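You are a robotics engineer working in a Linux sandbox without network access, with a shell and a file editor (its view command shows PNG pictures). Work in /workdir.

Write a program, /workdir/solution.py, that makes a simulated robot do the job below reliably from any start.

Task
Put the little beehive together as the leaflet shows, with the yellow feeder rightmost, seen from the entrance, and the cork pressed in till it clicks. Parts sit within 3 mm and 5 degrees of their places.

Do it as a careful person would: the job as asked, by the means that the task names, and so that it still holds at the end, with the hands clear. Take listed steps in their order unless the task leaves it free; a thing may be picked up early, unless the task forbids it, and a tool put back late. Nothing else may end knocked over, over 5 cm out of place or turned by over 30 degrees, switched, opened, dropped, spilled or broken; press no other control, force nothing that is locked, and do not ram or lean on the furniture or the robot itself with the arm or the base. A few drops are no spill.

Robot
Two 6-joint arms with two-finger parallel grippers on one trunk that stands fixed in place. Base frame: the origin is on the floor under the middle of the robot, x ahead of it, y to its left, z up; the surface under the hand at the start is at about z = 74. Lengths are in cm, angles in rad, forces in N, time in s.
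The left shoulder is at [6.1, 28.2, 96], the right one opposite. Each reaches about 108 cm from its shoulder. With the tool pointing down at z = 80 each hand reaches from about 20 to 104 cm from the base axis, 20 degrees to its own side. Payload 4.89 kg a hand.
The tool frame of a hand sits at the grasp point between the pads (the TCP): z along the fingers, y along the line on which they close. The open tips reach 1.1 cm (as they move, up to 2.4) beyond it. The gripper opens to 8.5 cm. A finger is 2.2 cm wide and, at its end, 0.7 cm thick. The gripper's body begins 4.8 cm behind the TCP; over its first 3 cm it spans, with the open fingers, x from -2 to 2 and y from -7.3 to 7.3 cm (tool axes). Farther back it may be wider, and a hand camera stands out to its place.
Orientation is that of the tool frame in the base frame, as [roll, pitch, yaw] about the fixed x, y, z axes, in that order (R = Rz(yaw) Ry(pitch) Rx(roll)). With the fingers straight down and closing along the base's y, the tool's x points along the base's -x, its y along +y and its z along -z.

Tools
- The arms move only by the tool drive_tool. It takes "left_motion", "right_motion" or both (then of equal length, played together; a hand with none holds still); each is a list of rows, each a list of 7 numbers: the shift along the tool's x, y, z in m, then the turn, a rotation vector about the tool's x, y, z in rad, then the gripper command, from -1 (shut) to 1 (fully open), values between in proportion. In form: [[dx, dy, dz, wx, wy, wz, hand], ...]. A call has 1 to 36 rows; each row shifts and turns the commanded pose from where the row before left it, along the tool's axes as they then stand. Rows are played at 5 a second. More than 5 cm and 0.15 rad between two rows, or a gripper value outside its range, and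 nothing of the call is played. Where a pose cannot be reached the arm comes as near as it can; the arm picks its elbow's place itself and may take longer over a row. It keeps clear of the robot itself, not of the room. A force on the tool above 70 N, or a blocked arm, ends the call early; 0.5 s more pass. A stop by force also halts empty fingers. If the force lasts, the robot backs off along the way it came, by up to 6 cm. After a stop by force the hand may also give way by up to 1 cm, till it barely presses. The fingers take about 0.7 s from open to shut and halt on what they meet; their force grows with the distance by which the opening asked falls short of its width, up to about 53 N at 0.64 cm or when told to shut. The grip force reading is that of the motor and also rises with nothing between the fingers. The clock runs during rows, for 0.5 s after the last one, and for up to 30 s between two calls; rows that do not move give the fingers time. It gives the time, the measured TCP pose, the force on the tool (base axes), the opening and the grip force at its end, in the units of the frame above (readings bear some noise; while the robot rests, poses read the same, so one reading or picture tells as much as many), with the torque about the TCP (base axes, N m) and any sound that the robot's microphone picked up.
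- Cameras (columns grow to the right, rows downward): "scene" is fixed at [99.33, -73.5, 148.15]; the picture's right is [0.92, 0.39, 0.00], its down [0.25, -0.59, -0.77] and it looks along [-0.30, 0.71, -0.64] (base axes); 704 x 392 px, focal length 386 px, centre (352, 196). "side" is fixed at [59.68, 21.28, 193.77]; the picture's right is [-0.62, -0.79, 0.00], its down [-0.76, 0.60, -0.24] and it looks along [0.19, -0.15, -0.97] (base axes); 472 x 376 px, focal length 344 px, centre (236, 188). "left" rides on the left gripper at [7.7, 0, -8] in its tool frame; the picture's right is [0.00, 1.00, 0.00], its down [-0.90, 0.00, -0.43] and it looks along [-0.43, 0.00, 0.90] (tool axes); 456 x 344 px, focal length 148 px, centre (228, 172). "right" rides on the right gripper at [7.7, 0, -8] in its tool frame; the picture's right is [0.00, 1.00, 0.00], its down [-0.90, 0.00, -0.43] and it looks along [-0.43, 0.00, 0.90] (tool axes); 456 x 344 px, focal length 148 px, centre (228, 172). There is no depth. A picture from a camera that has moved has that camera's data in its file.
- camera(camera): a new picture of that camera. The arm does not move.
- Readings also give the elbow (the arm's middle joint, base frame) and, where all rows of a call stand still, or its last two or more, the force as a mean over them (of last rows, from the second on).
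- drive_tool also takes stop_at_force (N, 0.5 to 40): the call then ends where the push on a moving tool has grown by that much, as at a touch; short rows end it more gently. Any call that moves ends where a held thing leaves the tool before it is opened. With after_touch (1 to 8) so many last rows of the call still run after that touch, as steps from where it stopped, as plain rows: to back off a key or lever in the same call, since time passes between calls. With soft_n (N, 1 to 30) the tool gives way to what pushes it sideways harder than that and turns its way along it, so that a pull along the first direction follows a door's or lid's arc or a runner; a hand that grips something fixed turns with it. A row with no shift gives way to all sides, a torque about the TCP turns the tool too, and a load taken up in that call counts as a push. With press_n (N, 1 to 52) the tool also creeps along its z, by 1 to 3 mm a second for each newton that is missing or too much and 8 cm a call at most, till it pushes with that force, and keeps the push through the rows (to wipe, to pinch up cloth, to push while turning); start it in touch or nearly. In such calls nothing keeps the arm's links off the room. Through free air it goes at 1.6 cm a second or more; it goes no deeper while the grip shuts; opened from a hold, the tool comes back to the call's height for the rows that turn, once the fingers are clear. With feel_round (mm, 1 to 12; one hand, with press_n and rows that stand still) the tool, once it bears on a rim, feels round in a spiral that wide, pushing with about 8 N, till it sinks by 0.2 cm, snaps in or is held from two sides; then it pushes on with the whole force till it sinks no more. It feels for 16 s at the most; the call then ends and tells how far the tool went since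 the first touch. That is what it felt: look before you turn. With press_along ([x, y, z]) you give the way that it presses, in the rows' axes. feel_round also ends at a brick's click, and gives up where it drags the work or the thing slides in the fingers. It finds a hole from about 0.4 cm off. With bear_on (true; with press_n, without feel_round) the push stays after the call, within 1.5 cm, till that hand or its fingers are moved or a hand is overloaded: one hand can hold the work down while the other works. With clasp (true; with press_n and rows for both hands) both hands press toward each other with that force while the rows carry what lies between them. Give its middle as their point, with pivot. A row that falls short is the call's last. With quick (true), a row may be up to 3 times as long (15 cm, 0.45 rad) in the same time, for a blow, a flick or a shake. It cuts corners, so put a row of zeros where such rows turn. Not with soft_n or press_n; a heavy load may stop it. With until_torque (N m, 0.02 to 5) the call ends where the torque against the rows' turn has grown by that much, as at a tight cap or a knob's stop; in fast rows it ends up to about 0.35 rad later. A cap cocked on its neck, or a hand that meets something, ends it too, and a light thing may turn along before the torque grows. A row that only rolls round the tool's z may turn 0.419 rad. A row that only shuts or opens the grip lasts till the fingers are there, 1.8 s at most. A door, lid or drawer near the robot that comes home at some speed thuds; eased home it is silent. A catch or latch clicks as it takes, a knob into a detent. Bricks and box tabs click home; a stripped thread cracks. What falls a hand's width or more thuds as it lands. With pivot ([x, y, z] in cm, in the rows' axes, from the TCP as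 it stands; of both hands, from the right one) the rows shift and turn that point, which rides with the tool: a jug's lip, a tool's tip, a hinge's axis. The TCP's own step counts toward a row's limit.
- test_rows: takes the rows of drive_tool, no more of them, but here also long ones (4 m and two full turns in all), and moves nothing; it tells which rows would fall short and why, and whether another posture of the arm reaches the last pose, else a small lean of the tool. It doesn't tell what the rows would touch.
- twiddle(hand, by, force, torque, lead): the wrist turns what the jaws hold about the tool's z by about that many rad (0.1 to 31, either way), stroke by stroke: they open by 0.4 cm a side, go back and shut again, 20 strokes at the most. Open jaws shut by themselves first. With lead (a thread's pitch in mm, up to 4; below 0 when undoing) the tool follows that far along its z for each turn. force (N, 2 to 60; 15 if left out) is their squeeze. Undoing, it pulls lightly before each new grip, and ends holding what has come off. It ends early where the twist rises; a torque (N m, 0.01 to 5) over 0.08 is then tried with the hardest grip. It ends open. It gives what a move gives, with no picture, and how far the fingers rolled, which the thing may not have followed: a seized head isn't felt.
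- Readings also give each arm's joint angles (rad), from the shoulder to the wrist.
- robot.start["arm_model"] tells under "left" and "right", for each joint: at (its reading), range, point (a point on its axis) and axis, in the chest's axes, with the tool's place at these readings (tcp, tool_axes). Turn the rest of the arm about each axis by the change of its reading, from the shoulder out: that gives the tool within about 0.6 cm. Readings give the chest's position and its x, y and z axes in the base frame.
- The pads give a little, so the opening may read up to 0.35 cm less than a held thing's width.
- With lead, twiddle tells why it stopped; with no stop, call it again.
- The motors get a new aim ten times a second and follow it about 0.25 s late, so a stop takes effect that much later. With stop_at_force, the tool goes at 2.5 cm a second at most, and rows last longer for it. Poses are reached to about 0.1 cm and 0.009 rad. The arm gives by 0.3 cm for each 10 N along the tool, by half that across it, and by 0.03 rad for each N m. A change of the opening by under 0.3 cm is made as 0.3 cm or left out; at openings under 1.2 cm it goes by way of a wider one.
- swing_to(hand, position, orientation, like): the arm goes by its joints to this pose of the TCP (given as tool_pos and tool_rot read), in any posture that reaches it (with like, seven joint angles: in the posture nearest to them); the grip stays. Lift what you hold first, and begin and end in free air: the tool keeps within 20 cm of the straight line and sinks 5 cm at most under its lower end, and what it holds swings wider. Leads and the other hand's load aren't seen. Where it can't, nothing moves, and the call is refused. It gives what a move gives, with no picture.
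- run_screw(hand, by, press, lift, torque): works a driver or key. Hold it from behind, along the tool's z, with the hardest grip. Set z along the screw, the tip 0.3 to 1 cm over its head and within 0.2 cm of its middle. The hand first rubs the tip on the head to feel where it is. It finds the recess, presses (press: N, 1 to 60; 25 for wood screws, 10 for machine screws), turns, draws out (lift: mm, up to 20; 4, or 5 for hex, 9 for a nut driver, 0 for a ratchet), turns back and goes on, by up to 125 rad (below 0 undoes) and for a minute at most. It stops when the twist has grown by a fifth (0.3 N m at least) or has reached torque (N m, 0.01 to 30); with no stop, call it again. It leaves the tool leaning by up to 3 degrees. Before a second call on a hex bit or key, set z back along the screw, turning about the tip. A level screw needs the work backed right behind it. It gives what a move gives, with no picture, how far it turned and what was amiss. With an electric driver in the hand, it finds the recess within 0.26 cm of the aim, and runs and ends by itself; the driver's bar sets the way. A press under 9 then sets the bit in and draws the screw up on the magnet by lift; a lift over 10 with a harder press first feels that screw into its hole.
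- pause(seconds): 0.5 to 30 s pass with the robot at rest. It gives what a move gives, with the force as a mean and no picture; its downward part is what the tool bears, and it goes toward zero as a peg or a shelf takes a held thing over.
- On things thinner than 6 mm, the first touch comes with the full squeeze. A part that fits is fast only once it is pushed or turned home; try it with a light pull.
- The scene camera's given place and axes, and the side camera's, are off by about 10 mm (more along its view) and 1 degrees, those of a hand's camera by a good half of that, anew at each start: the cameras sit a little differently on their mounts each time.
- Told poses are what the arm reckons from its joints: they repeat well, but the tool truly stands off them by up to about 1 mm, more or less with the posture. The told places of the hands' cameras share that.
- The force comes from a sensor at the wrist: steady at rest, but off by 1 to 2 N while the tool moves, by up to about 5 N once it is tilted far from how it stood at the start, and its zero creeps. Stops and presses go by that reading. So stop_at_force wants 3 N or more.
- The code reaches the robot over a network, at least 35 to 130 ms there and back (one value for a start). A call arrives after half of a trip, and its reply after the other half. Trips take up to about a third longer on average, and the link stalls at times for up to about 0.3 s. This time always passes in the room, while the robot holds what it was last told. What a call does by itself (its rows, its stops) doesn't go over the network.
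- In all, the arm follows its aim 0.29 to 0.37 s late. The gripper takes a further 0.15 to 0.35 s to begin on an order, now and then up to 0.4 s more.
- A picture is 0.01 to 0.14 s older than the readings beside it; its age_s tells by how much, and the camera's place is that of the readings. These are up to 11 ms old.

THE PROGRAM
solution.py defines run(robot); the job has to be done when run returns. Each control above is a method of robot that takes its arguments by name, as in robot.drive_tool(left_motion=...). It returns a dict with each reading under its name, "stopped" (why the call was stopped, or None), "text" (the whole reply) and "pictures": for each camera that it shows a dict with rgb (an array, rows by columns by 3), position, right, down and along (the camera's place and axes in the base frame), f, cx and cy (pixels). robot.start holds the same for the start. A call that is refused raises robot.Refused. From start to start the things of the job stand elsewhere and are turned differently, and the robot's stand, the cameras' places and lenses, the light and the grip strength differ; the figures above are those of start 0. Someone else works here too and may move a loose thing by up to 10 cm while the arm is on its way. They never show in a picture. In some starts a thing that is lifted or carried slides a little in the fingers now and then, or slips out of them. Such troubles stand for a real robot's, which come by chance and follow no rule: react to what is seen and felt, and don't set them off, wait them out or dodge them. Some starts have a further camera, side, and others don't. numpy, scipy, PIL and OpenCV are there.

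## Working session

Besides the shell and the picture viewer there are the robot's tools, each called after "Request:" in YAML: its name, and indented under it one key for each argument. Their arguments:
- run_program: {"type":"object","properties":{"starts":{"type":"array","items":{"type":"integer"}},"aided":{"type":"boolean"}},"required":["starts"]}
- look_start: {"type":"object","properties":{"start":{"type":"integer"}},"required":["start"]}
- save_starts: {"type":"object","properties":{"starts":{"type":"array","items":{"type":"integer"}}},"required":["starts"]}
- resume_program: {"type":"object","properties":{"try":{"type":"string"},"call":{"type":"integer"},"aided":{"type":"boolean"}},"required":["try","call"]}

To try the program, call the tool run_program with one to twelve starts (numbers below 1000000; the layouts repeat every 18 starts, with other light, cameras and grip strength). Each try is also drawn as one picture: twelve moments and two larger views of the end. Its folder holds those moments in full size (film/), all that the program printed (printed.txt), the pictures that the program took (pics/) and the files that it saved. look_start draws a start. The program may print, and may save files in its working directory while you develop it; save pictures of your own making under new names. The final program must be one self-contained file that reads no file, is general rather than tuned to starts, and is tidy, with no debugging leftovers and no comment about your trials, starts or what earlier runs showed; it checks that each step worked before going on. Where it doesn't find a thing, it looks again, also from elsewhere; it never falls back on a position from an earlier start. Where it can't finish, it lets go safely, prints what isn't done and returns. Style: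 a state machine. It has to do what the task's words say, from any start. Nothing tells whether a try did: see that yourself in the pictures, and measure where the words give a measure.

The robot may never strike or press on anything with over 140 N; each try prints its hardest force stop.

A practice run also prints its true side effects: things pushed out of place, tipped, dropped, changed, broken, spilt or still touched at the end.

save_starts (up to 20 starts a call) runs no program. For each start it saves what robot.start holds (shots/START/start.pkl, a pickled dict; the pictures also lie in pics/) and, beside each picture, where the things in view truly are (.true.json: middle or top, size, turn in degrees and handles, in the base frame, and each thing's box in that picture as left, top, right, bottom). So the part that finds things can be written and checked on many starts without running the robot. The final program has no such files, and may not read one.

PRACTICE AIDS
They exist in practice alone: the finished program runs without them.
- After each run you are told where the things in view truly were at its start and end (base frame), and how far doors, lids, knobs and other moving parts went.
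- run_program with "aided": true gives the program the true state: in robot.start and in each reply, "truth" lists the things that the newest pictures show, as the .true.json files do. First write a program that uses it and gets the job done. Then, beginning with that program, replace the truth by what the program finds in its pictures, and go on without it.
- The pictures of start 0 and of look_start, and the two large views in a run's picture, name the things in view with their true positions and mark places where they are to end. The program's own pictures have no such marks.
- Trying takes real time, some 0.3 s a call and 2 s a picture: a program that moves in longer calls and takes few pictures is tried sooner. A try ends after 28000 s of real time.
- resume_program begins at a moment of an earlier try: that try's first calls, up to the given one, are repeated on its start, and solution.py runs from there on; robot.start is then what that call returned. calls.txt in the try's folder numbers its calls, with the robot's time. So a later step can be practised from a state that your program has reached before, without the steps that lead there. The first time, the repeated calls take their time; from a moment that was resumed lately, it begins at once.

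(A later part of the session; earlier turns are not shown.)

```bash
cd /workdir && cat src/f_search.py src/g_arm.py
```

```text
# --------------------------------------------------------------------------------------- search

CELL = 0.4
LEAST_SCORE = 0.7
WORK_AREA = (52.0, 118.0, -72.0, 78.0)


def likeness(colours, paint, shade=1.0):
    """From 0 to 1: how well colours fit a paint on a face that gets this share of the light from above."""
    seen, own = np.log(np.maximum(colours, 0) + 15), np.log(np.float32(COLOURS[paint] * shade) + 15)
    level = (seen - own).mean(axis=-1)
    tint = own - own.mean(axis=-1, keepdims=True)
    off = seen - own - level[..., None]
    depth, paler = np.linalg.norm(tint, axis=-1), (off * unit(tint)).sum(axis=-1)
    misfit = ((level / 0.42) ** 2 + (paler / (0.1 + 0.2 * depth)) ** 2
              + ((off ** 2).sum(axis=-1) - paler ** 2) / (0.09 + 0.06 * depth) ** 2)
    return 1 / (1 + misfit / 4) ** 2


@functools.lru_cache(maxsize=48)
def painted(view, paint):
    """For each pixel: its likeness to the paint times its weight, and the weight; steep rays count most."""
    pixels = np.indices(view.clear.shape[::-1]).T.reshape(-1, 2)
    weight = view.clear * np.maximum(-view.rays(pixels)[:, 2], 0).reshape(view.clear.shape) ** 3
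    return np.float32(np.dstack([weight * likeness(view.image, paint), weight]))


def paint_map(views, paint, height, area):
    """For each cell of a level plane: how much it looks like the paint, as a mean over the views."""
    x0, x1, y0, y1 = area
    total = 0
    for view in views:
        lens = np.c_[np.diag([view.focal, view.focal, 1])[:, :2], np.r_[view.centre, 1]]
        plane = np.c_[[0, CELL, 0], [CELL, 0, 0], np.array([x0, y0, height]) - view.eye]
        total = total + cv2.warpPerspective(painted(view, paint), lens @ view.pose[:3, :3].T @ plane,
                                            (round((y1 - y0) / CELL), round((x1 - x0) / CELL)),
                                            flags=cv2.INTER_LINEAR | cv2.WARP_INVERSE_MAP)
    return total[..., 0] / (total[..., 1] + 0.01)


def top_pattern(model, rest):
    """The resting model from above, in layers: paint, height, points on the layer and points just round it."""
    span = np.arange(-model.radius - 1.5, model.radius + 1.5, 0.2)
    middle = carried(rest, model.middle)
    grid = np.dstack(np.meshgrid(span + middle[0], span + middle[1], indexing="ij"))
    eye = middle + [0.03, 0.03, 400]
    rays = unit(np.c_[grid.reshape(-1, 2), np.full(len(span) ** 2, middle[2])] - eye)
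    depth, paint, _, _ = cast([(model, rest)], eye, rays)
    paint, height = paint.reshape(grid.shape[:2]), (eye[2] + rays[:, 2] * depth).reshape(grid.shape[:2])
    step = np.floor(np.minimum(height.max() - height, 99) / 0.7)
    layers = []
    for each, level in sorted(set(zip(paint[height > -1], step[height > -1]))):
        inside = (paint == each) & (step == level)
        gap = cv2.distanceTransform(np.uint8(~inside), cv2.DIST_L2, 3) * 0.2
        outside = (gap > 0.3) & (gap < 0.9) & ((paint != each) | (step > level + 4))
        if outside.sum() > 8 and inside.sum() > 12:
            layers.append((each, np.median(height[inside]), grid[inside], grid[outside]))
    return layers


def likely_poses(views, kind, look, rest, area, count):
    """Scores and poses on the table, best first, at which the look's pattern from above shows in the views."""
    layers, chance = top_pattern(look, rest), np.random.default_rng(0)
    margin = int(np.linalg.norm(np.vstack([layer[3] for layer in layers]), axis=1).max() / CELL) + 2
    wide = np.array(area) + np.array([-1, 1, -1, 1]) * margin * CELL
    probes = []
    for paint, height, inside, outside in layers:
        seen = paint_map(views, paint, TABLE_HEIGHT + height, wide)
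        share = round(80 * len(outside) / sum(len(layer[3]) for layer in layers) + 0.2)
        for signed, points in ((seen, inside), (-seen, outside)):
            probes += [(signed, point) for point in chance.choice(points, share)]
    rows, columns = np.array(probes[0][0].shape) - 2 * margin
    period = 2 * np.pi / (kind.symmetry if tilt_of(rest) < 0.1 else 1)
    yaws = np.linspace(0, period, int(period * look.radius / 0.7) + 1, endpoint=False)
    scores = np.zeros((len(yaws), rows, columns), np.float32)
    for score, yaw in zip(scores, yaws):
        corners = np.rint(np.array([point for _, point in probes]) @ turn(z=yaw)[:2, :2].T / CELL).astype(int) + margin
        for (seen, _), (row, column) in zip(probes, corners):
            score += seen[row:row + rows, column:column + columns]
    found = []
    for _ in range(count):
        best, row, column = np.unravel_index(scores.argmax(), scores.shape)
        pose = upright(area[0] + row * CELL, area[2] + column * CELL, TABLE_HEIGHT, yaws[best]) @ rest
        found.append((2 * scores[best, row, column] / len(probes), look, pose))
        alike = np.abs(wrapped(yaws - yaws[best], period)) < 0.6
        scores[alike, max(row - 6, 0):row + 7, max(column - 6, 0):column + 7] = -np.inf
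    return found


def paint_match(views, model, pose, others):
    """How well the colours fit, over the pixels in which the model should show among the other things."""
    inner = carried(pose, np.random.default_rng(0).uniform(model.low, model.high, (250, 3)))
    fits = [np.zeros(1)]
    for view in views:
        pixels = view.project(inner)
        pixels = pixels[view.sees(pixels)]
        _, paint, normal, met = cast([(model, pose)] + others, view.eye, view.rays(pixels))
        own = met == 0
        if own.any():
            shade = 0.55 + 0.45 * np.maximum(normal[own, 2:], 0)
            fits.append(likeness(view.colours(pixels[None, own])[0], paint[own], shade))
    return np.concatenate(fits).mean()


def best_views(views, model, pose, count=3):
    """The views that show most of the model."""
    points = carried(pose, model.points[::7])
    return sorted(views, key=lambda view: -view.sees(view.project(points)).mean() ** 2
                  * (view.eye[2] - pose[2, 3]) / np.linalg.norm(view.eye - pose[:3, 3]) ** 2)[:count]


def clearance(a, b, far=1.5):
    """The gap between two (model, pose) pairs, at most far; below zero where they overlap."""
    gap = far
    if np.linalg.norm(carried(a[1], a[0].middle) - carried(b[1], b[0].middle)) < a[0].radius + b[0].radius + far:
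        for (model, pose), (other, other_pose) in ((a, b), (b, a)):
            points = carried(inverse(other_pose) @ pose, model.points)
            points = points[((points > other.low - far) & (points < other.high + far)).all(axis=1)]
            if len(points):
                gap = min(gap, other.distance(points).min())
    return gap


# ---------------------------------------------------------------------------------------- scene

@dataclass(eq=False)
class Thing:
    kind: Kind
    pose: np.ndarray

    @property
    def solid(self):
        return self.kind.model, self.pose


def overlaps(kind, pose, solids):
    return any(clearance((kind.model, pose), solid) < -0.35 for solid in solids)


def crowds(kind, pose, solids):
    """Whether the part's middle would be where something else stands; only frames may be in a rack."""
    middle = carried(pose, kind.model.middle)
    for model, place in solids:
        x, y, _ = carried(inverse(place), middle)
        holder = model is TABLE[0] or kind in RACK_OF and model is RACK_OF[kind].model
        if not holder and model.low[0] < x < model.high[0] and model.low[1] < y < model.high[1]:
            return True
    return False


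def same_place(kind, a, b, near):
    turned = wrapped(yaw_of(inverse(a) @ b), 2 * np.pi / kind.symmetry)
    return np.linalg.norm(a[:3, 3] - b[:3, 3]) < near and abs(turned) < 0.4 and tilt_of(inverse(a) @ b) < 0.4


class Scene:
    """What is known to stand on the table."""

    def __init__(self):
        self.things = []

    def all(self, *kinds):
        return [thing for thing in self.things if thing.kind in kinds]

    def solids(self, *left_out):
        return [thing.solid for thing in self.things if thing not in left_out] + [TABLE]

    def rack_slots(self, kind):
        return [rack.pose @ shift(x, 0, 1.6) for rack in self.all(RACK_OF.get(kind)) for x in RACK_PITCH * SLOTS]

    def sightings(self, views, kind, area, count, others):
        """Scores and poses, best first, at which the views show a part of this kind among the other solids."""
        likely = [each for look in kind.looks for level in kind.levels
                  for each in likely_poses(views, kind, look, shift(z=level), area, 25)]
        guesses = [(kind.model, pose) for pose in self.rack_slots(kind)]
        wanted = len(guesses) + 2 * count + 3 * len(kind.looks) + len(kind.levels)
        for _, look, pose in sorted(likely, key=lambda each: -each[0]):
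            if (len(guesses) < wanted and not any(look is seen and same_place(kind, pose, at, 2) for seen, at in guesses)
                    and not crowds(kind, pose, others)):
                guesses.append((look, pose))
        leeway = (0.8, 0.8, 0.8, 0.08, 0.04, 0.1) if len(kind.levels) > 1 else (0.8, 0.8, 0.3, 0.01, 0.01, 0.1)
        found = []
        for look, guess in guesses:
            near = best_views(views, look, guess)
            result = fit(near, [(look, np.eye(4))], guess, others, leeway)
            if result.match > 0.35 and not overlaps(kind, result.pose, others):
                found.append((result.match + 0.7 * paint_match(near, look, result.pose, others), result.pose))
        return sorted(found, key=lambda each: -each[0])

    def discover(self, views, kind, count):
        """Adds things of this kind until there are so many, as far as the views show them."""
        missing = count - len(self.all(kind))
        for score, pose in self.sightings(views, kind, WORK_AREA, missing, self.solids()) if missing else ():
            print("   ", kind.name, round(score, 2), len(self.all(kind)) < count and all(clearance((kind.model, pose), twin.solid) > -0.4 for twin in self.all(kind)), end="")
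            if (score > LEAST_SCORE and len(self.all(kind)) < count
                    and all(clearance((kind.model, pose), twin.solid) > -0.4 for twin in self.all(kind))):
                self.things.append(Thing(kind, pose))


# ------------------------------------------------------------------------------- arms and routes

LEAST_SLACK = 0.8       # of the arm's full stretch that stays unused
MOST_ROLL = 2.93        # of the last joint
LINK_RADIUS = 5.5


class Arm:
    """Works out how one arm stands for poses of its tool."""

    def __init__(self, start, hand):
        told = start["arm_model"][hand]
        chest = pose_of(start["chest position"], start["chest axes"])
        tool = chest @ pose_of(told["tcp"], told["tool_axes"])
        axes = np.array(told["axis"]) @ chest[:3, :3].T
        self.base, shoulder, _, elbow, forearm_end, knuckle, flange = carried(chest, np.array(told["point"]))
        wrist = knuckle + axes[5] * ((flange - knuckle) @ axes[5])
        across = axes[1] * np.sign(np.cross(wrist - self.base, axes[1])[2])
        self.wrist = carried(inverse(tool), wrist)
        self.offset, self.forearm_offset = across @ (wrist - self.base), across @ (forearm_end - self.base)
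        self.upper_arm = np.linalg.norm(np.cross(across, elbow - shoulder))
        self.forearm = np.linalg.norm(np.cross(across, forearm_end - elbow))
        link = unit(np.cross(across, tool[:3, 2]))
        self.link = link @ (knuckle - wrist)
        self.roll_sign = np.sign(axes[6] @ tool[:3, 2])
        self.roll_zero = told["at"][6] + self.roll_sign * np.arctan2(link @ tool[:3, 1], link @ tool[:3, 0])

    def postures(self, poses):
        """For an array of poses: the unused stretch, the last joint's angle and points along the links."""
        wrist = poses[..., :3, :3] @ self.wrist + poses[..., :3, 3]
        x, y, _ = np.moveaxis(wrist - self.base, -1, 0)
        heading = np.arctan2(y, x) - np.arcsin(np.clip(self.offset / np.hypot(x, y), -1, 1))
        ahead = np.stack([np.cos(heading), np.sin(heading), 0 * heading], axis=-1)
        across = np.cross(UP, ahead)
        link = unit(np.cross(across, poses[..., :3, 2]))
        roll = wrapped(self.roll_zero - self.roll_sign * np.arctan2((link * poses[..., :3, 1]).sum(axis=-1),
                                                                    (link * poses[..., :3, 0]).sum(axis=-1)))
        knuckle = wrist + self.link * link
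        out, rise = ((knuckle - self.base) * ahead).sum(axis=-1), knuckle[..., 2] - self.base[2]
        span = np.hypot(out, rise)
        lift = np.arctan2(rise, out) + np.arccos(np.clip(
            (self.upper_arm ** 2 + span ** 2 - self.forearm ** 2) / (2 * self.upper_arm * span), -1, 1))[...]
        elbow = self.base + self.forearm_offset * across + self.upper_arm * (
            np.cos(lift)[..., None] * ahead + np.sin(lift)[..., None] * UP)
        end = knuckle + (self.forearm_offset - self.offset) * across
        links = [wrist + 5 * poses[..., :3, 2], wrist, knuckle, (knuckle + end) / 2]
        links += [end + share * (elbow - end) for share in (0, 0.2, 0.4)]
        return self.upper_arm + self.forearm - span, roll, np.stack(links, axis=-2)

    def strain(self, poses):
        """How awkward the poses are for the arm; infinite where it can't take them."""
        slack, roll, _ = self.postures(poses)
        inward = -(poses[..., :2, 2] * unit(poses[..., :2, 3] - self.base[:2])).sum(axis=-1)
        cost = np.maximum(4 - slack, 0) / 2 + np.maximum(np.abs(roll) - 2.6, 0) * 2 + np.maximum(inward, 0) * 3
        return np.where((slack > LEAST_SLACK) & (np.abs(roll) < MOST_ROLL) & (inward < 0.55), cost, np.inf)


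class Skyline:
    """How high things stand over each square centimetre, for moving above them."""
    CORNER, SIZE = np.array([0, -120]), (160, 240)

    def __init__(self, things):
        tops = np.full(self.SIZE, TABLE_HEIGHT, np.float32)
        for thing in things:
            points = carried(thing.pose, thing.kind.model.points)
            cells = np.rint(points[:, 1::-1] - self.CORNER[::-1]).astype(np.int32)
            top = cv2.fillConvexPoly(np.zeros_like(tops), cv2.convexHull(cells), float(points[:, 2].max()))
            tops = np.maximum(tops, top)
        self.near, self.wide = (cv2.dilate(tops, cv2.getStructuringElement(cv2.MORPH_ELLIPSE, (size, size)))
                                for size in (5, 11))

    def lacking(self, arm, body, poses):
        """How much each pose must rise for the body's points (in the tool frame) and the arm to pass freely."""
        points = np.einsum("nij,pj->npi", poses[:, :3, :3], body) + poses[:, None, :3, 3]
        lack = []
        for tops, places, margin in ((self.near, points, 2.0), (self.wide, arm.postures(poses)[2], LINK_RADIUS + 1)):
            cells = np.clip(np.rint(places[..., :2] - self.CORNER).astype(int), 0, np.array(self.SIZE) - 1)
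            lack.append((tops[cells[..., 0], cells[..., 1]] + margin - places[..., 2]).max(axis=1))
        return np.maximum(np.maximum(*lack), 0)


def arch(heights):
    """The lowest line without a dip that nowhere lies under these heights."""
    count = len(heights)
    line = np.array(heights)
    for a, b in itertools.combinations(range(count), 2):
        line[a:b + 1] = np.maximum(line[a:b + 1], np.linspace(heights[a], heights[b], b - a + 1))
    return line


def route(arm, skyline, body, start, goal):
    """Poses from above the start to above the goal, over all that stands between; None if there is no way."""
    shares = np.linspace(0, 1, 21)
    swing = yaw_of(goal @ inverse(start))
    for pull, swing in itertools.product((0, 12, 24), (swing, swing - np.copysign(2 * np.pi, swing))):
        unswung = turn(z=-swing) @ goal
        poses = np.array([turn(z=share * swing) @ blend(start, unswung, share)
                          for share in (np.clip((shares - 0.15) / 0.7, 0, 1) if pull else shares)])
        poses[:, :3, 3] = start[:3, 3] + np.outer(shares, goal[:3, 3] - start[:3, 3])
        pulled = pull * np.minimum(4 * np.minimum(shares, 1 - shares), 1)
        poses[:, :2, 3] -= pulled[:, None] * unit(poses[:, :2, 3] - arm.base[:2])
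        lack = skyline.lacking(arm, body, poses)
        lack[1:-1] = np.max([lack[:-2], lack[1:-1], lack[2:]], axis=0) if apart(start, goal)[0] > 25 else lack[1:-1]
        poses[:, 2, 3] = arch(poses[:, 2, 3] + lack)
        slack, roll, _ = arm.postures(poses)
        if slack.min() > LEAST_SLACK / 2 and np.abs(np.unwrap(roll)).max() < MOST_ROLL + 0.08:
            return list(poses)
    return None


def body_points(opening, held=None):
    """Points all over the gripper and over the (model, place) that it holds, in the tool frame."""
    points = gripper(round(opening, 1)).points[::5]
    return points if held is None else np.vstack([points, carried(held[1], held[0].points[::2])])
```

```bash
cd /workdir && cat src/h_plan.py dev/lib.py dev/t10.py dev/base1.py
```

```text
# ------------------------------------------------------------------------------------- planning

LEANS = np.radians([0, -10, 10, -20, 20, -30, 30, -40, 40])


@functools.cache
def grasps(kind):
    """All ways to take a part of this kind: the pinches, the tool's poses in the part's frame, and drawbacks."""
    ways = list(itertools.product(kind.pinches, (-np.pi / 2, np.pi / 2), LEANS))
    poses = [tool_down(pinch.x, pinch.y, pinch.bottom + 1.1 * abs(np.sin(lean)), pinch.heading + side, lean)
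             @ shift(z=-tip_length(pinch.width)) for pinch, side, lean in ways]
    return ([pinch for pinch, _, _ in ways], np.array(poses),
            np.array([pinch.drawback + (lean / 0.45) ** 2 for pinch, _, lean in ways]))


@dataclass
class Plan:
    """How one hand takes a thing to its goal."""
    thing: Thing
    hand: str
    number: int             # of the grasp
    goal: np.ndarray
    opening: float          # when going down to take it
    release: float          # when letting go
    cost: float

    @property
    def pinch(self):
        return grasps(self.thing.kind)[0][self.number]

    @property
    def grasp(self):
        return grasps(self.thing.kind)[1][self.number]


def raised(poses, height):
    return shift(z=height) @ poses


def alike_poses(kind, pose):
    return [pose @ turn(z=angle) for angle in np.arange(kind.symmetry) * 2 * np.pi / kind.symmetry]


def entry_height(kind):
    """From how far above its place in the hive the part is lowered."""
    return kind.model.high[2] + LUG_DEPTH + 1.2 if kind in RACK_OF else {BLOCK: 3.5, CORK: 3.5}.get(kind, 2.2)


def reach_costs(arm, kind, poses, lift):
    """For each of the part's poses and each grasp: the arm's strain there and when lifted."""
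    tools = np.array(poses)[:, None] @ grasps(kind)[1]
    return np.maximum(arm.strain(tools), arm.strain(raised(tools, lift)))


def finger_room(pinch, tool, own, solids):
    """The widest of the pinch's openings that has room at this pose, and what its tightness costs."""
    best = None, np.inf
    for rank, opening in enumerate(pinch.openings):
        hand = gripper(opening), tool
        gap = min(clearance(hand, solid) for solid in solids if solid is not TABLE) if len(solids) > 1 else 1.5
        if min(gap, clearance(hand, own), clearance(hand, TABLE)) > 0.1:
            cost = 0.2 * rank + 2.5 * max(0.7 - gap, 0)
            best = min(best, (opening, cost), key=lambda each: each[1])
            if gap > 0.7:
                break
    return best


def links_free(arm, tool, solids):
    links = arm.postures(tool)[2]
    return all(model.distance(carried(inverse(pose), links)).min() > LINK_RADIUS for model, pose in solids)


def best_plan(arms, scene, thing, goals, lift, goal_costs=0.0, failed=()):
    """The least awkward way to bring the thing to one of the goals, lowering it by lift; None if there is none."""
    kind, solids = thing.kind, scene.solids(thing)
    pinches, places, drawbacks = grasps(kind)
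    skyline = Skyline([other for other in scene.things if other is not thing])
    costs = np.array([drawbacks + reach_costs(arms[hand], kind, [thing.pose], 4) + np.reshape(goal_costs, (-1, 1))
                      + reach_costs(arms[hand], kind, goals, lift) for hand in HANDS])
    for hand, cost in zip(HANDS, costs):
        taking, leaving = (arms[hand].postures(np.array(poses)[:, None] @ places)[1] for poses in ([thing.pose], goals))
        cost += 0.1 * np.abs(leaving - taking)
        for number in failed:
            cost[:, [pinch == pinches[number] for pinch in pinches]] += 0.5
            cost[:, number] += 2
    taking_room = functools.cache(lambda n: finger_room(pinches[n], thing.pose @ places[n], thing.solid, solids))
    best = None
    for side, choice, number in zip(*np.unravel_index(np.argsort(costs, axis=None)[:600], costs.shape)):
        cost, arm, goal = costs[side, choice, number], arms[HANDS[side]], goals[choice]
        if cost + (0.3 if best else 0) >= (best.cost if best else np.inf):
            break
        opening, tightness = taking_room(number)
        if opening is None or best and cost + tightness >= best.cost:
            continue
        start, end = thing.pose @ places[number], goal @ places[number]
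        release, more = finger_room(pinches[number], end, (kind.model, goal), solids)
        cost += tightness + more
        if (release and cost < (best.cost if best else np.inf)
                and links_free(arm, start, solids) and links_free(arm, end, solids)
                and route(arm, skyline, body_points(opening, (kind.model, inverse(places[number]))), start, end)):
            best = Plan(thing, HANDS[side], number, goal, opening, release, cost)
    return best
import glob,json,pickle,sys,time
from PIL import Image
exec(''.join(open(f).read() for f in sorted(glob.glob('/workdir/src/[a-z]_*.py'))))
np.set_printoptions(precision=3,suppress=True,linewidth=170)
def picture(f):
    c=json.load(open(f[:-4]+'.json'));c['rgb']=np.array(Image.open(f).convert('RGB'));return c
def six(T): return np.r_[T[:3,3],rotation_vector(T)]
def tile(ims,cols):
    rows=[ims[i:i+cols] for i in range(0,len(ims),cols)]
    W=max(sum(i.shape[1] for i in r) for r in rows);out=[]
    for r in rows:
        h=max(i.shape[0] for i in r);o=np.zeros((h,W,3),'u1');x=0
        for i in r:o[:i.shape[0],x:x+i.shape[1]]=i;x+=i.shape[1]
        out.append(o)
    return np.vstack(out)
def draw(v,things,which=None,S=2,crop=None,pad=10,maxw=800):
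    which=range(len(things)) if which is None else which
    P=np.vstack([carried(things[i][1],things[i][0].points) for i in which]);d=np.linalg.norm(P-v.eye,axis=1)
    P=P[cast(things,v.eye,unit(P-v.eye))[0]>d-.03];uv=v.project(P);uv=uv[v.sees(uv)]
    lo,hi=(np.zeros(2,int),np.array(v.image.shape[1::-1])) if not crop or not len(uv) else (np.maximum(uv.min(0)-pad,0).astype(int),np.minimum(uv.max(0)+pad,v.image.shape[1::-1]).astype(int))
    S=min(S,maxw/max(hi-lo));im=np.clip(cv2.resize(v.image[lo[1]:hi[1],lo[0]:hi[0]],None,fx=S,fy=S,interpolation=cv2.INTER_CUBIC),0,255).astype('u1')
    for p in (uv-lo+.5)*S-.5: cv2.circle(im,tuple(int(round(x)) for x in p),int(S>2.5),(255,0,255),-1)
    return im
KINDS={'hive floor':FLOOR,'entrance block':BLOCK,'deep hive box':DEEP_BOX,'deep frame':DEEP_FRAME,'frame feeder':FEEDER,'queen excluder':EXCLUDER,'shallow hive box':SHALLOW_BOX,'shallow frame':SHALLOW_FRAME,'inner cover':COVER,'cork bung':CORK,'hive roof':ROOF,'deep rack':DEEP_RACK}
def survey(run,n=7):
    V=[]
    for h in('left','right'):
        P=[picture(f) for f in sorted(glob.glob(run+f'/pics/*_{h}.png'))][:n];X,m=mount_error(P);c=clear_of_gripper(P[0],CAMERA_MOUNT@X,8.5)
        V+=[View(p,camera_pose(p)@X,c) for p in P]
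    return V
from lib import *
ALL={k.name:k for k in INVENTORY}
def load(run):
    S=Scene();S.things=[Thing(ALL[n],p) for n,p in pickle.load(open(run+'/scene.pkl','rb')) if n in ALL]
    st=pickle.load(open(f"../shots/{int(run.split('start')[1])%18}/start.pkl",'rb'));return S,{h:Arm(st,h) for h in HANDS},st
def desc(p):
    if p is None: return 'NONE'
    return f"{p.hand[0]}{np.degrees(tilt_of(p.grasp@turn(y=np.pi))):.0f}:{p.cost:.1f}"
if __name__=='__main__':
  for run in sorted(glob.glob('../runs/006_*'))[int(sys.argv[1])::int(sys.argv[2])]:
    S,A,st=load(run);t0=time.time()
    if run.endswith('19') or run.endswith('20'):
        import kin
        for h in HANDS:
            K=kin.Arm(st,h);q=K.at+[.2,.4,0,-.5,.1,.2,1.5];p,R,J,_=K.fk(q);a=A[h].postures(pose_of(p,R.T));print(q[6],a[1],a[0],(a[2][[2,4]]-J[[4,3]]).round(2).tolist())
    F=S.all(FLOOR)[0];done=[];out=[]
    for kind,place in hive_steps():
        P=[best_plan(A,S,t,alike_poses(kind,F.pose@place),entry_height(kind)) for t in S.all(kind) if t not in done]
        p=min([p for p in P if p],key=lambda p:p.cost,default=None);out.append(desc(p))
        t=p.thing if p else [t for t in S.all(kind) if t not in done][0];t.pose=F.pose@place;done.append(t)
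    print(run[-2:],F.pose[:2,3].round(),round(np.degrees(yaw_of(F.pose))),round(time.time()-t0),*out,flush=True)
import numpy as np, time, pickle
from scipy.spatial.transform import Rotation as Rot
CAM=np.array([7.7,0,-8.0]); LOOK=np.array([-0.431,0,0.902])
def down(yaw_deg=0.0, pitch_deg=0.0, roll=0):
    R0=np.diag([-1.,1.,-1.])
    return Rot.from_euler('z',yaw_deg,degrees=True).as_matrix()@Rot.from_euler('y',-pitch_deg,degrees=True).as_matrix()@Rot.from_euler('x',roll,degrees=True).as_matrix()@R0
class Bot:
    def __init__(s,robot):
        s.r=robot; s.last=robot.start; s.grip={'left':1.0,'right':1.0}; s.log=[]; s.n=0
    def call(s,name,tag='',**kw):
        r=getattr(s.r,name)(**kw); s.n+=1
        if name!='camera': s.last=r
        s.log.append(dict(n=s.n,name=name,tag=tag,kw=kw,state={k:v for k,v in s.last.items() if k not in('pictures','arm_model')},truth=r.get('truth')))
        return r
    def save(s): pickle.dump(s.log,open('log.pkl','wb'))
    def pic(s,h,tag=''):
        r=s.call('camera',tag,camera=h); print('pic',s.n,h,tag); return r
    def pose(s,h):
        return np.array(s.last[h+'_tool_pos'],float),Rot.from_euler('xyz',s.last[h+'_tool_rot']).as_matrix()
    def rows(s,h,p,R,step=4.5,astep=0.14):
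        p0,R0=s.pose(h); p=np.array(p,float)
        rv=Rot.from_matrix(R0.T@R).as_rotvec()
        n=int(max(1,np.ceil(np.linalg.norm(p-p0)/step),np.ceil(np.linalg.norm(rv)/astep)))
        rows=[];Rc=R0
        for i in range(n):
            rows.append([*map(float,Rc.T@(p-p0)/n/100),*map(float,rv/n),s.grip[h]])
            Rc=Rc@Rot.from_rotvec(rv/n).as_matrix()
        return rows
    def move(s,h,p,R=None,w=None,step=4.5,extra=1,**kw):
        if R is None: R=s.pose(h)[1]
        if w is not None: s.grip[h]=w/4.25-1
        rows=s.rows(h,p,R,step)+[[0,0,0,0,0,0,s.grip[h]]]*extra
        while rows:
            s.call('drive_tool',**{h+'_motion':rows[:36]},**kw); rows=rows[36:]
            if s.last['stopped']: break
        pp,RR=s.pose(h)
        if s.last['stopped'] or np.linalg.norm(pp-p)>0.4: print(h,'->',np.round(p,2),'got',pp,s.last['stopped'],'F',s.last[h+'_wrist_force'])
        return s.last
    def width(s,h,w):
        s.grip[h]=w/4.25-1
        s.call('drive_tool',**{h+'_motion':[[0,0,0,0,0,0,s.grip[h]]]*2})
        print(h,'width',w,s.last[h+'_width'],s.last[h+'_grasp_force'])
    def lookat(s,h,target,dist,yaw,pitch,off=0,tag=''):
        R=down(yaw,pitch)
        look=Rot.from_euler('y',off,degrees=True).as_matrix()@LOOK
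        s.move(h,np.array(target)-R@look*dist-R@CAM,R); return s.pic(h,tag)
```

View /workdir/start0/pics/000_scene.png

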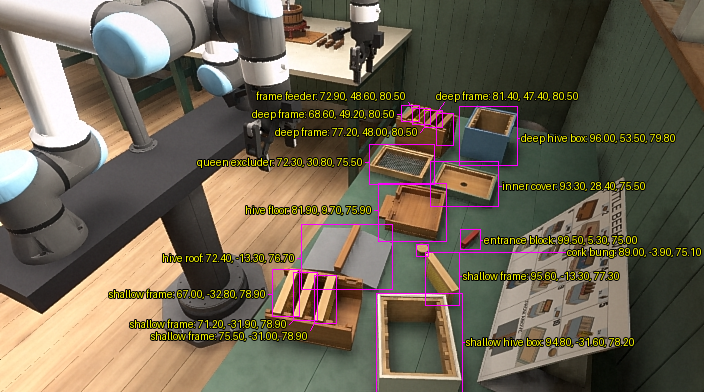

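```bash
cd /workdir && cat dev/t8.py dev/t6.py dev/truths.py dev/g0.txt dev/g1.txt; cat solution.py; ls runs runs/006_start19 runs/006_start19/pics; head -c 1500 start0/pics/000_scene.json; cat shots/0/pics/*scene.true.json | head -c 2500
```

```text
from t6 import *
import io,contextlib,re
for run in sorted(glob.glob('../runs/006_*'))[int(sys.argv[1])::int(sys.argv[2])]:
    V=survey(run);V=[v for i,v in enumerate(V) if i%7 not in(2,5)];T=truths(run);t0=time.time();S=Scene();out=[]
    for k,n in INVENTORY.items():
        b=io.StringIO()
        with contextlib.redirect_stdout(b): S.discover(V,k,n)
        sc=re.findall(r'(\d\.\d+) (True|False)',b.getvalue())
        tr=[tpose(t) for t in T if KINDS[t['name']] is k]
        e=[min([np.linalg.norm((t.pose-q)[:3,3])+(abs(wrapped(yaw_of(t.pose)-yaw_of(q),2*np.pi/k.symmetry))>.1 and k is not CORK)*9 for q in tr]) for t in S.all(k)] if tr else []
        out.append(f"{k.name[:2]}{k.name.split()[-1][:2]} "+'/'.join(a for a,c in sc if c=='True')+'|'+''.join([a for a,c in sc if c!='True'][:1])+(' MISSING' if len(S.all(k))<n else '')+(f' ERR{max(e):.1f}' if e and max(e)>.45 else ''))
    print(run[-2:],round(time.time()-t0),', '.join(out),flush=True)
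    pickle.dump([(t.kind.name,t.pose) for t in S.things],open(run+'/scene.pkl','wb'))
    Image.fromarray(tile([draw(V[i],S.solids(),range(len(S.things)),S=1.5) for i in(2,3,6,8)],2)).save(run+'/found.png')
from lib import *
def truths(run):
    out={}
    for l in pickle.load(open(run+'/log.pkl','rb')):
        for t in l['truth'] or []: out[(t['name'],tuple(np.round(t['centre'])))]=t
    return list(out.values())
def tpose(t):
    T=upright(*t['centre'][:2],t['centre'][2]-t['size'][2]/2,np.radians(t['yaw']))
    return T@shift(y=1.5) if t['name']=='hive floor' else T
if __name__=='__main__':
  for run in sorted(glob.glob('../runs/006_*'))[int(sys.argv[1])::int(sys.argv[2])]:
    V=survey(run);V=[v for i,v in enumerate(V) if i%7 not in(2,5)];T=truths(run);t0=time.time();print(run[-2:])
    for k in (DEEP_BOX,ROOF,SHALLOW_BOX,EXCLUDER,COVER,FLOOR,FEEDER,DEEP_RACK,SHALLOW_RACK,DEEP_FRAME,SHALLOW_FRAME,BLOCK,CORK):
        tr=[tpose(t) for t in T if KINDS[t['name']] is k];n=max(len(tr),1)
        C=sorted([c for z in k.levels for c in likely_poses(V,k,shift(z=z),WORK_AREA,n+2)],key=lambda c:-c[0]);out=[];seen=[]
        for s,p in C:
            if any(apart(p,q)[0]<2.5 and abs(wrapped(yaw_of(p)-yaw_of(q),2*np.pi/k.symmetry))<.4 for q in seen) or len(seen)>=n+2: continue
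            seen.append(p);B=best_views(V,k.model,p);f=fit(B,k.model,p,[TABLE],(1,1,1 if len(k.levels)>1 else .2,.03,.03,.12));pm=paint_match(B,k.model,f.pose,[TABLE])
            e=min([np.linalg.norm((f.pose-q)[:3,3])+(abs(wrapped(yaw_of(f.pose)-yaw_of(q),2*np.pi/k.symmetry))>.1 and k is not CORK)*9 for q in tr]+[99])
            out.append(f"{s:.2f}/{f.match:.2f}/{pm:.2f}"+(f"*{e:.2f}" if e<1.5 else f"@{f.pose[0,3]:.0f},{f.pose[1,3]:.0f}" if not tr else ''))
        print('  ',k.name,*out)
    print(time.time()-t0)
import json,pickle,glob,sys
def truth(s):
    d={}
    out=[]
    for f in glob.glob(f'/workdir/shots/{s}/pics/*.true.json'):
        for t in json.load(open(f))['things']:
            k=(t['name'],tuple(t['centre']))
            if k not in d:
                d[k]=1; out.append(t)
    return sorted(out,key=lambda t:t['name'])
if __name__=='__main__':
  for s in range(18):
    st=pickle.load(open(f'/workdir/shots/{s}/start.pkl','rb'))
    print('---',s,st['left_tool_pos'],st['right_tool_pos'],st['chest position'],[(c,p['rgb'].shape[:2],p['f']) for c,p in st['pictures'].items()])
    if s<6:
      for t in truth(s):
        print('  ',t['name'],t['centre'],t['size'],t['yaw'],t['tilt'],t['foot_top_z'], [k for k in t if k not in('name','centre','size','yaw','tilt','foot_top_z','box')])
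1.57557 1.575577476366492 12.248120183688428 [[0.0, -0.0, -0.0], [0.0, -0.0, 0.0]]
1.79182 1.7918586488068478 13.304459942063957 [[0.0, 0.0, 0.0], [-0.0, 0.0, 0.0]]
19 [86. -1.] -93 6 l0:0.0 l10:0.2 NONE l20:2.6 l20:2.4 NONE l0:0.5 r10:0.2 NONE r20:3.0 r20:3.1 NONE l30:1.5 l20:1.3 r20:1.5
21 [85. -0.] -90 5 l0:0.3 l0:0.2 NONE l10:2.3 l20:2.6 NONE l0:0.3 r20:0.7 NONE l20:2.4 NONE NONE l30:2.2 r20:1.4 r20:1.2
23 [ 88. -10.] -95 5 NONE l30:2.0 NONE l30:3.6 l30:3.8 NONE r0:0.6 r10:0.3 NONE r20:2.3 r20:2.3 NONE l40:3.9 r20:1.3 r20:0.8
25 [84.  6.] -90 5 r0:0.0 l0:0.1 NONE l10:2.1 l10:2.2 NONE l0:0.2 r10:0.8 NONE r30:3.2 r20:3.0 NONE l30:2.7 l10:0.9 r30:2.0
28 [81.  0.] -92 8 l0:0.0 l10:0.2 NONE l10:2.0 l10:2.1 NONE l0:0.2 r10:0.2 NONE r20:2.3 r10:1.9 NONE l0:0.3 NONE r20:0.8
32 [85. -0.] -90 7 r0:0.0 l0:0.1 NONE l10:2.4 l20:2.7 NONE l0:0.4 r20:0.6 NONE l20:2.4 r20:2.4 NONE NONE l20:1.3 r20:1.2
1.3430900000000001 1.3430025088795237 9.435932613691222 [[0.0, 0.0, 0.0], [0.0, 0.01, 0.0]]
1.6213 1.6212670263716298 8.748478351245552 [[0.0, -0.0, 0.0], [-0.0, -0.0, -0.0]]
20 [79.  6.] 84 9 l0:0.0 l20:0.6 NONE l0:1.8 l0:1.9 NONE l0:0.2 r0:0.1 NONE r20:2.4 r20:2.7 NONE l30:2.6 l10:0.9 r20:0.8
22 [99. -1.] -24 1 r30:1.4 l30:2.7 NONE r40:5.3 NONE NONE r20:1.4 r30:1.8 NONE r40:6.1 NONE NONE l30:2.9 r40:3.7 NONE
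24 [83.  2.] 13 8 r0:0.0 l10:0.4 NONE l10:2.2 l20:2.7 NONE l0:0.1 r0:0.0 NONE l30:3.8 NONE NONE l10:0.4 l10:1.1 r40:4.7
27 [83. -0.] -93 8 l0:0.0 l10:0.4 NONE l10:1.9 l10:2.4 NONE l0:0.2 r10:0.2 NONE r20:2.5 r20:2.8 NONE NONE r20:1.3 r20:0.8
29 [85. 10.] -90 5 l0:0.0 l0:0.2 NONE l10:2.0 l10:2.1 NONE l0:0.1 r20:0.7 NONE NONE NONE NONE l20:0.8 l10:0.9 r30:2.3
33 [87. -2.] -169 3 l0:0.2 l30:1.7 NONE l30:3.8 l20:3.2 NONE r0:0.1 r0:0.1 NONE NONE r40:5.8 NONE l10:0.5 r20:1.4 NONE
import numpy as np, time, pickle
from scipy.spatial.transform import Rotation as Rot
CAM=np.array([7.7,0,-8.0]); LOOK=np.array([-0.431,0,0.902])
def down(yaw_deg=0.0, pitch_deg=0.0, roll=0):
    R0=np.diag([-1.,1.,-1.])
    return Rot.from_euler('z',yaw_deg,degrees=True).as_matrix()@Rot.from_euler('y',-pitch_deg,degrees=True).as_matrix()@Rot.from_euler('x',roll,degrees=True).as_matrix()@R0
class Bot:
    def __init__(s,robot):
        s.r=robot; s.last=robot.start; s.grip={'left':1.0,'right':1.0}; s.log=[]; s.n=0
    def call(s,name,tag='',**kw):
        r=getattr(s.r,name)(**kw); s.n+=1
        if name!='camera': s.last=r
        s.log.append(dict(n=s.n,name=name,tag=tag,kw=kw,state={k:v for k,v in s.last.items() if k not in('pictures','arm_model')},truth=r.get('truth')))
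        return r
    def save(s): pickle.dump(s.log,open('log.pkl','wb'))
    def pic(s,h,tag=''):
        r=s.call('camera',tag,camera=h); print('pic',s.n,h,tag); return r
    def pose(s,h):
        return np.array(s.last[h+'_tool_pos'],float),Rot.from_euler('xyz',s.last[h+'_tool_rot']).as_matrix()
    def rows(s,h,p,R,step=4.5,astep=0.14):
        p0,R0=s.pose(h); p=np.array(p,float)
        rv=Rot.from_matrix(R0.T@R).as_rotvec()
        n=int(max(1,np.ceil(np.linalg.norm(p-p0)/step),np.ceil(np.linalg.norm(rv)/astep)))
        rows=[];Rc=R0
        for i in range(n):
            rows.append([*map(float,Rc.T@(p-p0)/n/100),*map(float,rv/n),s.grip[h]])
            Rc=Rc@Rot.from_rotvec(rv/n).as_matrix()
        return rows
    def move(s,h,p,R=None,w=None,step=4.5,extra=1,**kw):
        if R is None: R=s.pose(h)[1]
        if w is not None: s.grip[h]=w/4.25-1
        rows=s.rows(h,p,R,step)+[[0,0,0,0,0,0,s.grip[h]]]*extra
        while rows:
            s.call('drive_tool',**{h+'_motion':rows[:36]},**kw); rows=rows[36:]
            if s.last['stopped']: break
        pp,RR=s.pose(h)
        if s.last['stopped'] or np.linalg.norm(pp-p)>0.4: print(h,'->',np.round(p,2),'got',pp,s.last['stopped'],'F',s.last[h+'_wrist_force'])
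        return s.last
    def width(s,h,w):
        s.grip[h]=w/4.25-1
        s.call('drive_tool',**{h+'_motion':[[0,0,0,0,0,0,s.grip[h]]]*2})
        print(h,'width',w,s.last[h+'_width'],s.last[h+'_grasp_force'])
    def lookat(s,h,target,dist,yaw,pitch,off=0,tag=''):
        R=down(yaw,pitch)
        look=Rot.from_euler('y',off,degrees=True).as_matrix()@LOOK
        s.move(h,np.array(target)-R@look*dist-R@CAM,R); return s.pic(h,tag)
def get(b,name,k=0):
    r=b.call('camera',camera='scene'); return sorted([t for t in r['truth'] if t['name']==name],key=lambda t:t['centre'][0])[k]
def side(b,target,dist,az,el):
    # left camera looks at target from azimuth az (deg; direction of view), elevation el (down positive)
    R=down(az,90-el-25.5); b.move('left',np.array(target)-R@LOOK*dist*0-R@(Rot.from_euler('y',25,degrees=True).as_matrix()@LOOK)*dist-R@CAM,R); b.pic('left')
def run(robot):
    b=Bot(robot)
    try:
        h='right'
        b.move(h,[70,-8,104],down(0))
        R=down(-80,75)
        b.move('left',[70,22,118],R); b.pic('left')
        b.move(h,[70,-8,104],down(90)); b.pic('left')
        b.move(h,[77.1,-40.2,90],down(-12+90),w=3.0); b.move(h,[77.1,-40.2,83.2]); b.width(h,0); b.move(h,[77.1,-40.2,100])
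        b.move(h,[70,0,112],down(0)); b.move('left',[70,14,114],R); b.pic('left')
        b.move(h,[70,-2,112],down(90)); b.pic('left')
        b.move(h,[70,-2,112],down(45)); b.pic('left')
        b.move(h,[77.1,-40.2,100],down(-12+90)); b.move(h,[77.1,-40.2,83.0],stop_at_force=4); b.width(h,3); b.move(h,[77.1,-40.2,95])
        t=get(b,'hive roof'); x,y,_=t['centre']; yaw=t['yaw']+90
        b.move(h,[x,y,86],down(yaw),w=4); t=get(b,'hive roof'); x,y,_=t['centre']; yaw=t['yaw']+90; b.move(h,[x,y,86],down(yaw))
        b.move(h,[x,y,80.3]); b.width(h,0); b.move(h,[x,y,100]); b.move(h,[70,-10,122],down(0)); b.pic('left')
        b.move(h,[70,-10,122],down(60)); b.pic('left')
        b.move(h,[x,y,100],down(yaw)); b.move(h,[x,y,82]); b.move(h,[x,y,80.0],stop_at_force=4); b.width(h,4); b.move(h,[x,y,100]); b.move(h,[65,-35,105])
        h='left'; b.move(h,[70,20,105],down(0))
        t=get(b,'hive floor'); a=np.radians(t['yaw']); c=np.array(t['centre'][:2]); ex=np.array([np.cos(a),np.sin(a)]); ey=np.array([-ex[1],ex[0]])
        p=c+ey*1.5-ex*8.2; yaw=t['yaw']+90
        b.move(h,[*p,86],down(yaw),w=3.5); b.move(h,[*p,78.2]); b.width(h,0); b.move(h,[*p,95]); b.pic(h)
        b.move(h,[p[0]-7,p[1],95],down(yaw+10)); b.move(h,[p[0]-7,p[1],80]); b.move(h,[p[0]-7,p[1],77.9],stop_at_force=4); b.width(h,3.5); b.move(h,[p[0]-7,p[1],100])
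    finally: b.save()
runs:
002_start5
003_start0
004_start0
005_start0
006_start19
006_start20
006_start21
006_start22
006_start23
006_start24
006_start25
006_start27
006_start28
006_start29
006_start32
006_start33
007_start1

runs/006_start19:
calls.txt
film
film.png
found.png
gt.pkl
log.pkl
pics
printed.txt
scene.pkl
solution.py

runs/006_start19/pics:
000_left.json
000_left.png
000_right.json
000_right.png
000_scene.json
000_scene.png
000_side.json
000_side.png
002_left.json
002_left.png
003_right.json
003_right.png
005_left.json
005_left.png
006_right.json
006_right.png
009_left.json
009_left.png
010_right.json
010_right.png
012_left.json
012_left.png
013_right.json
013_right.png
015_left.json
015_left.png
016_right.json
016_right.png
019_left.json
019_left.png
020_right.json
020_right.png
022_left.json
022_left.png
023_right.json
023_right.png
026_left.json
026_left.png
027_right.json
027_right.png
{"position": [99.33, -73.5, 148.15], "right": [0.9198, 0.3925, 0.0], "down": [0.2518, -0.59, -0.7671], "along": [-0.3011, 0.7056, -0.6415], "f": 385.8, "cx": 352.0, "cy": 196.0, "age_s": 0.027}{"time_s": 0.0, "things": [{"name": "hive floor", "centre": [81.9, 9.7, 75.9], "size": [17.6, 17.0, 3.8], "yaw": -85.0, "tilt": 0, "foot_top_z": [74.0, 77.8], "box": [378, 183, 446, 241]}, {"name": "entrance block", "centre": [99.5, 5.3, 75.0], "size": [7.0, 1.2, 2.0], "yaw": 68.0, "tilt": 0, "foot_top_z": [74.0, 75.9], "box": [460, 229, 480, 249]}, {"name": "deep hive box", "centre": [96.0, 53.5, 79.8], "size": [17.6, 14.0, 11.6], "yaw": 87.0, "tilt": 0, "foot_top_z": [74.0, 85.6], "box": [459, 106, 517, 165]}, {"name": "deep frame", "centre": [68.6, 49.2, 80.5], "size": [1.8, 11.4, 9.8], "yaw": -8.0, "tilt": 0, "foot_top_z": [75.6, 85.4], "box": [401, 105, 419, 121]}, {"name": "deep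 frame", "centre": [77.2, 48.0, 80.5], "size": [1.8, 11.4, 9.8], "yaw": -8.0, "tilt": 0, "foot_top_z": [75.6, 85.4], "box": [424, 110, 442, 127]}, {"name": "deep frame", "centre": [81.4, 47.4, 80.5], "size": [1.8, 11.4, 9.8], "yaw": -8.0, "tilt": 0, "foot_top_z": [75.6, 85.4], "box": [436, 113, 453, 145]}, {"name": "frame feeder", "centre": [72.9, 48.6, 80.5], "size": [1.8, 11.4, 9.8], "yaw": -8.0, "tilt": 0, "foot_top_z": [75.6, 85.4], "box": [412, 108, 430, 124]}, {"name": "queen excluder", "centre": [72.3, 30.8, 75.5], "size": [17.6, 14.0, 3.0], "yaw": 0.0, "tilt": 0, "foot_top_z": [74.0, 77.0], "box": [369, 144, 434, 184]}, {"name": "shallow hive box", "centre": [94.8, -31.6, 78.2], "size": [17.6, 14.0, 8.4], "yaw": 112.0, "tilt": 0, "foot_top_z": [74.0, 82.4], "box": [376, 293, 462, 392]}, {"name": "shallow frame", "centre": [67.0, -32.8, 78.9], "size": [1.8, 11.4, 6.6], "yaw": 12.0, "tilt": 0, "foot_top_z": [75.6, 82.2], "box": [272, 269, 299, 316]}, {"name": "shallow frame", "centre": [71.2, -31.9, 78.9], "size": [1.8, 11.4, 6.6], "yaw": 12.0, "tilt": 0, "foot_top_z": [75.6, 82.2], "box": [293, 272, 317, 320]}, {"name": "shallow frame", "centre": [75.5, -31.0, 78.9], "size": [1.8, 11.4, 6.6], "yaw": 12.0, "tilt": 0, "foot_top_z": [75.6, 82.2], "box": [314, 275, 336, 323]}, {"name": "shallow frame", "centre": [95.6, -13.3, 77.3], "size": [1.8, 11.4, 6.6], "yaw": 45.0, "tilt": 0, "foot_top_z": [74.0, 80.6], "box": [425, 252, 459, 305]}, {"name": "inner cover", "centre": [93.3, 28.4, 75.5], "size": [17.6, 14.0, 3.0], "yaw": -2.0, "tilt": 0, "foot_top_z": [74.0, 77.0], "box": [430, 161, 498, 206]}, {"name": "hive roof", "centre": [72.4, -13.3, 76.7], "size": [19.2, 15.2, 5.4], "yaw": 5.0, "tilt": 0, "foot_top_z": [74.0, 79.4], "box": [301, 224, 392, 289]}, {"name": "cork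 bu
```

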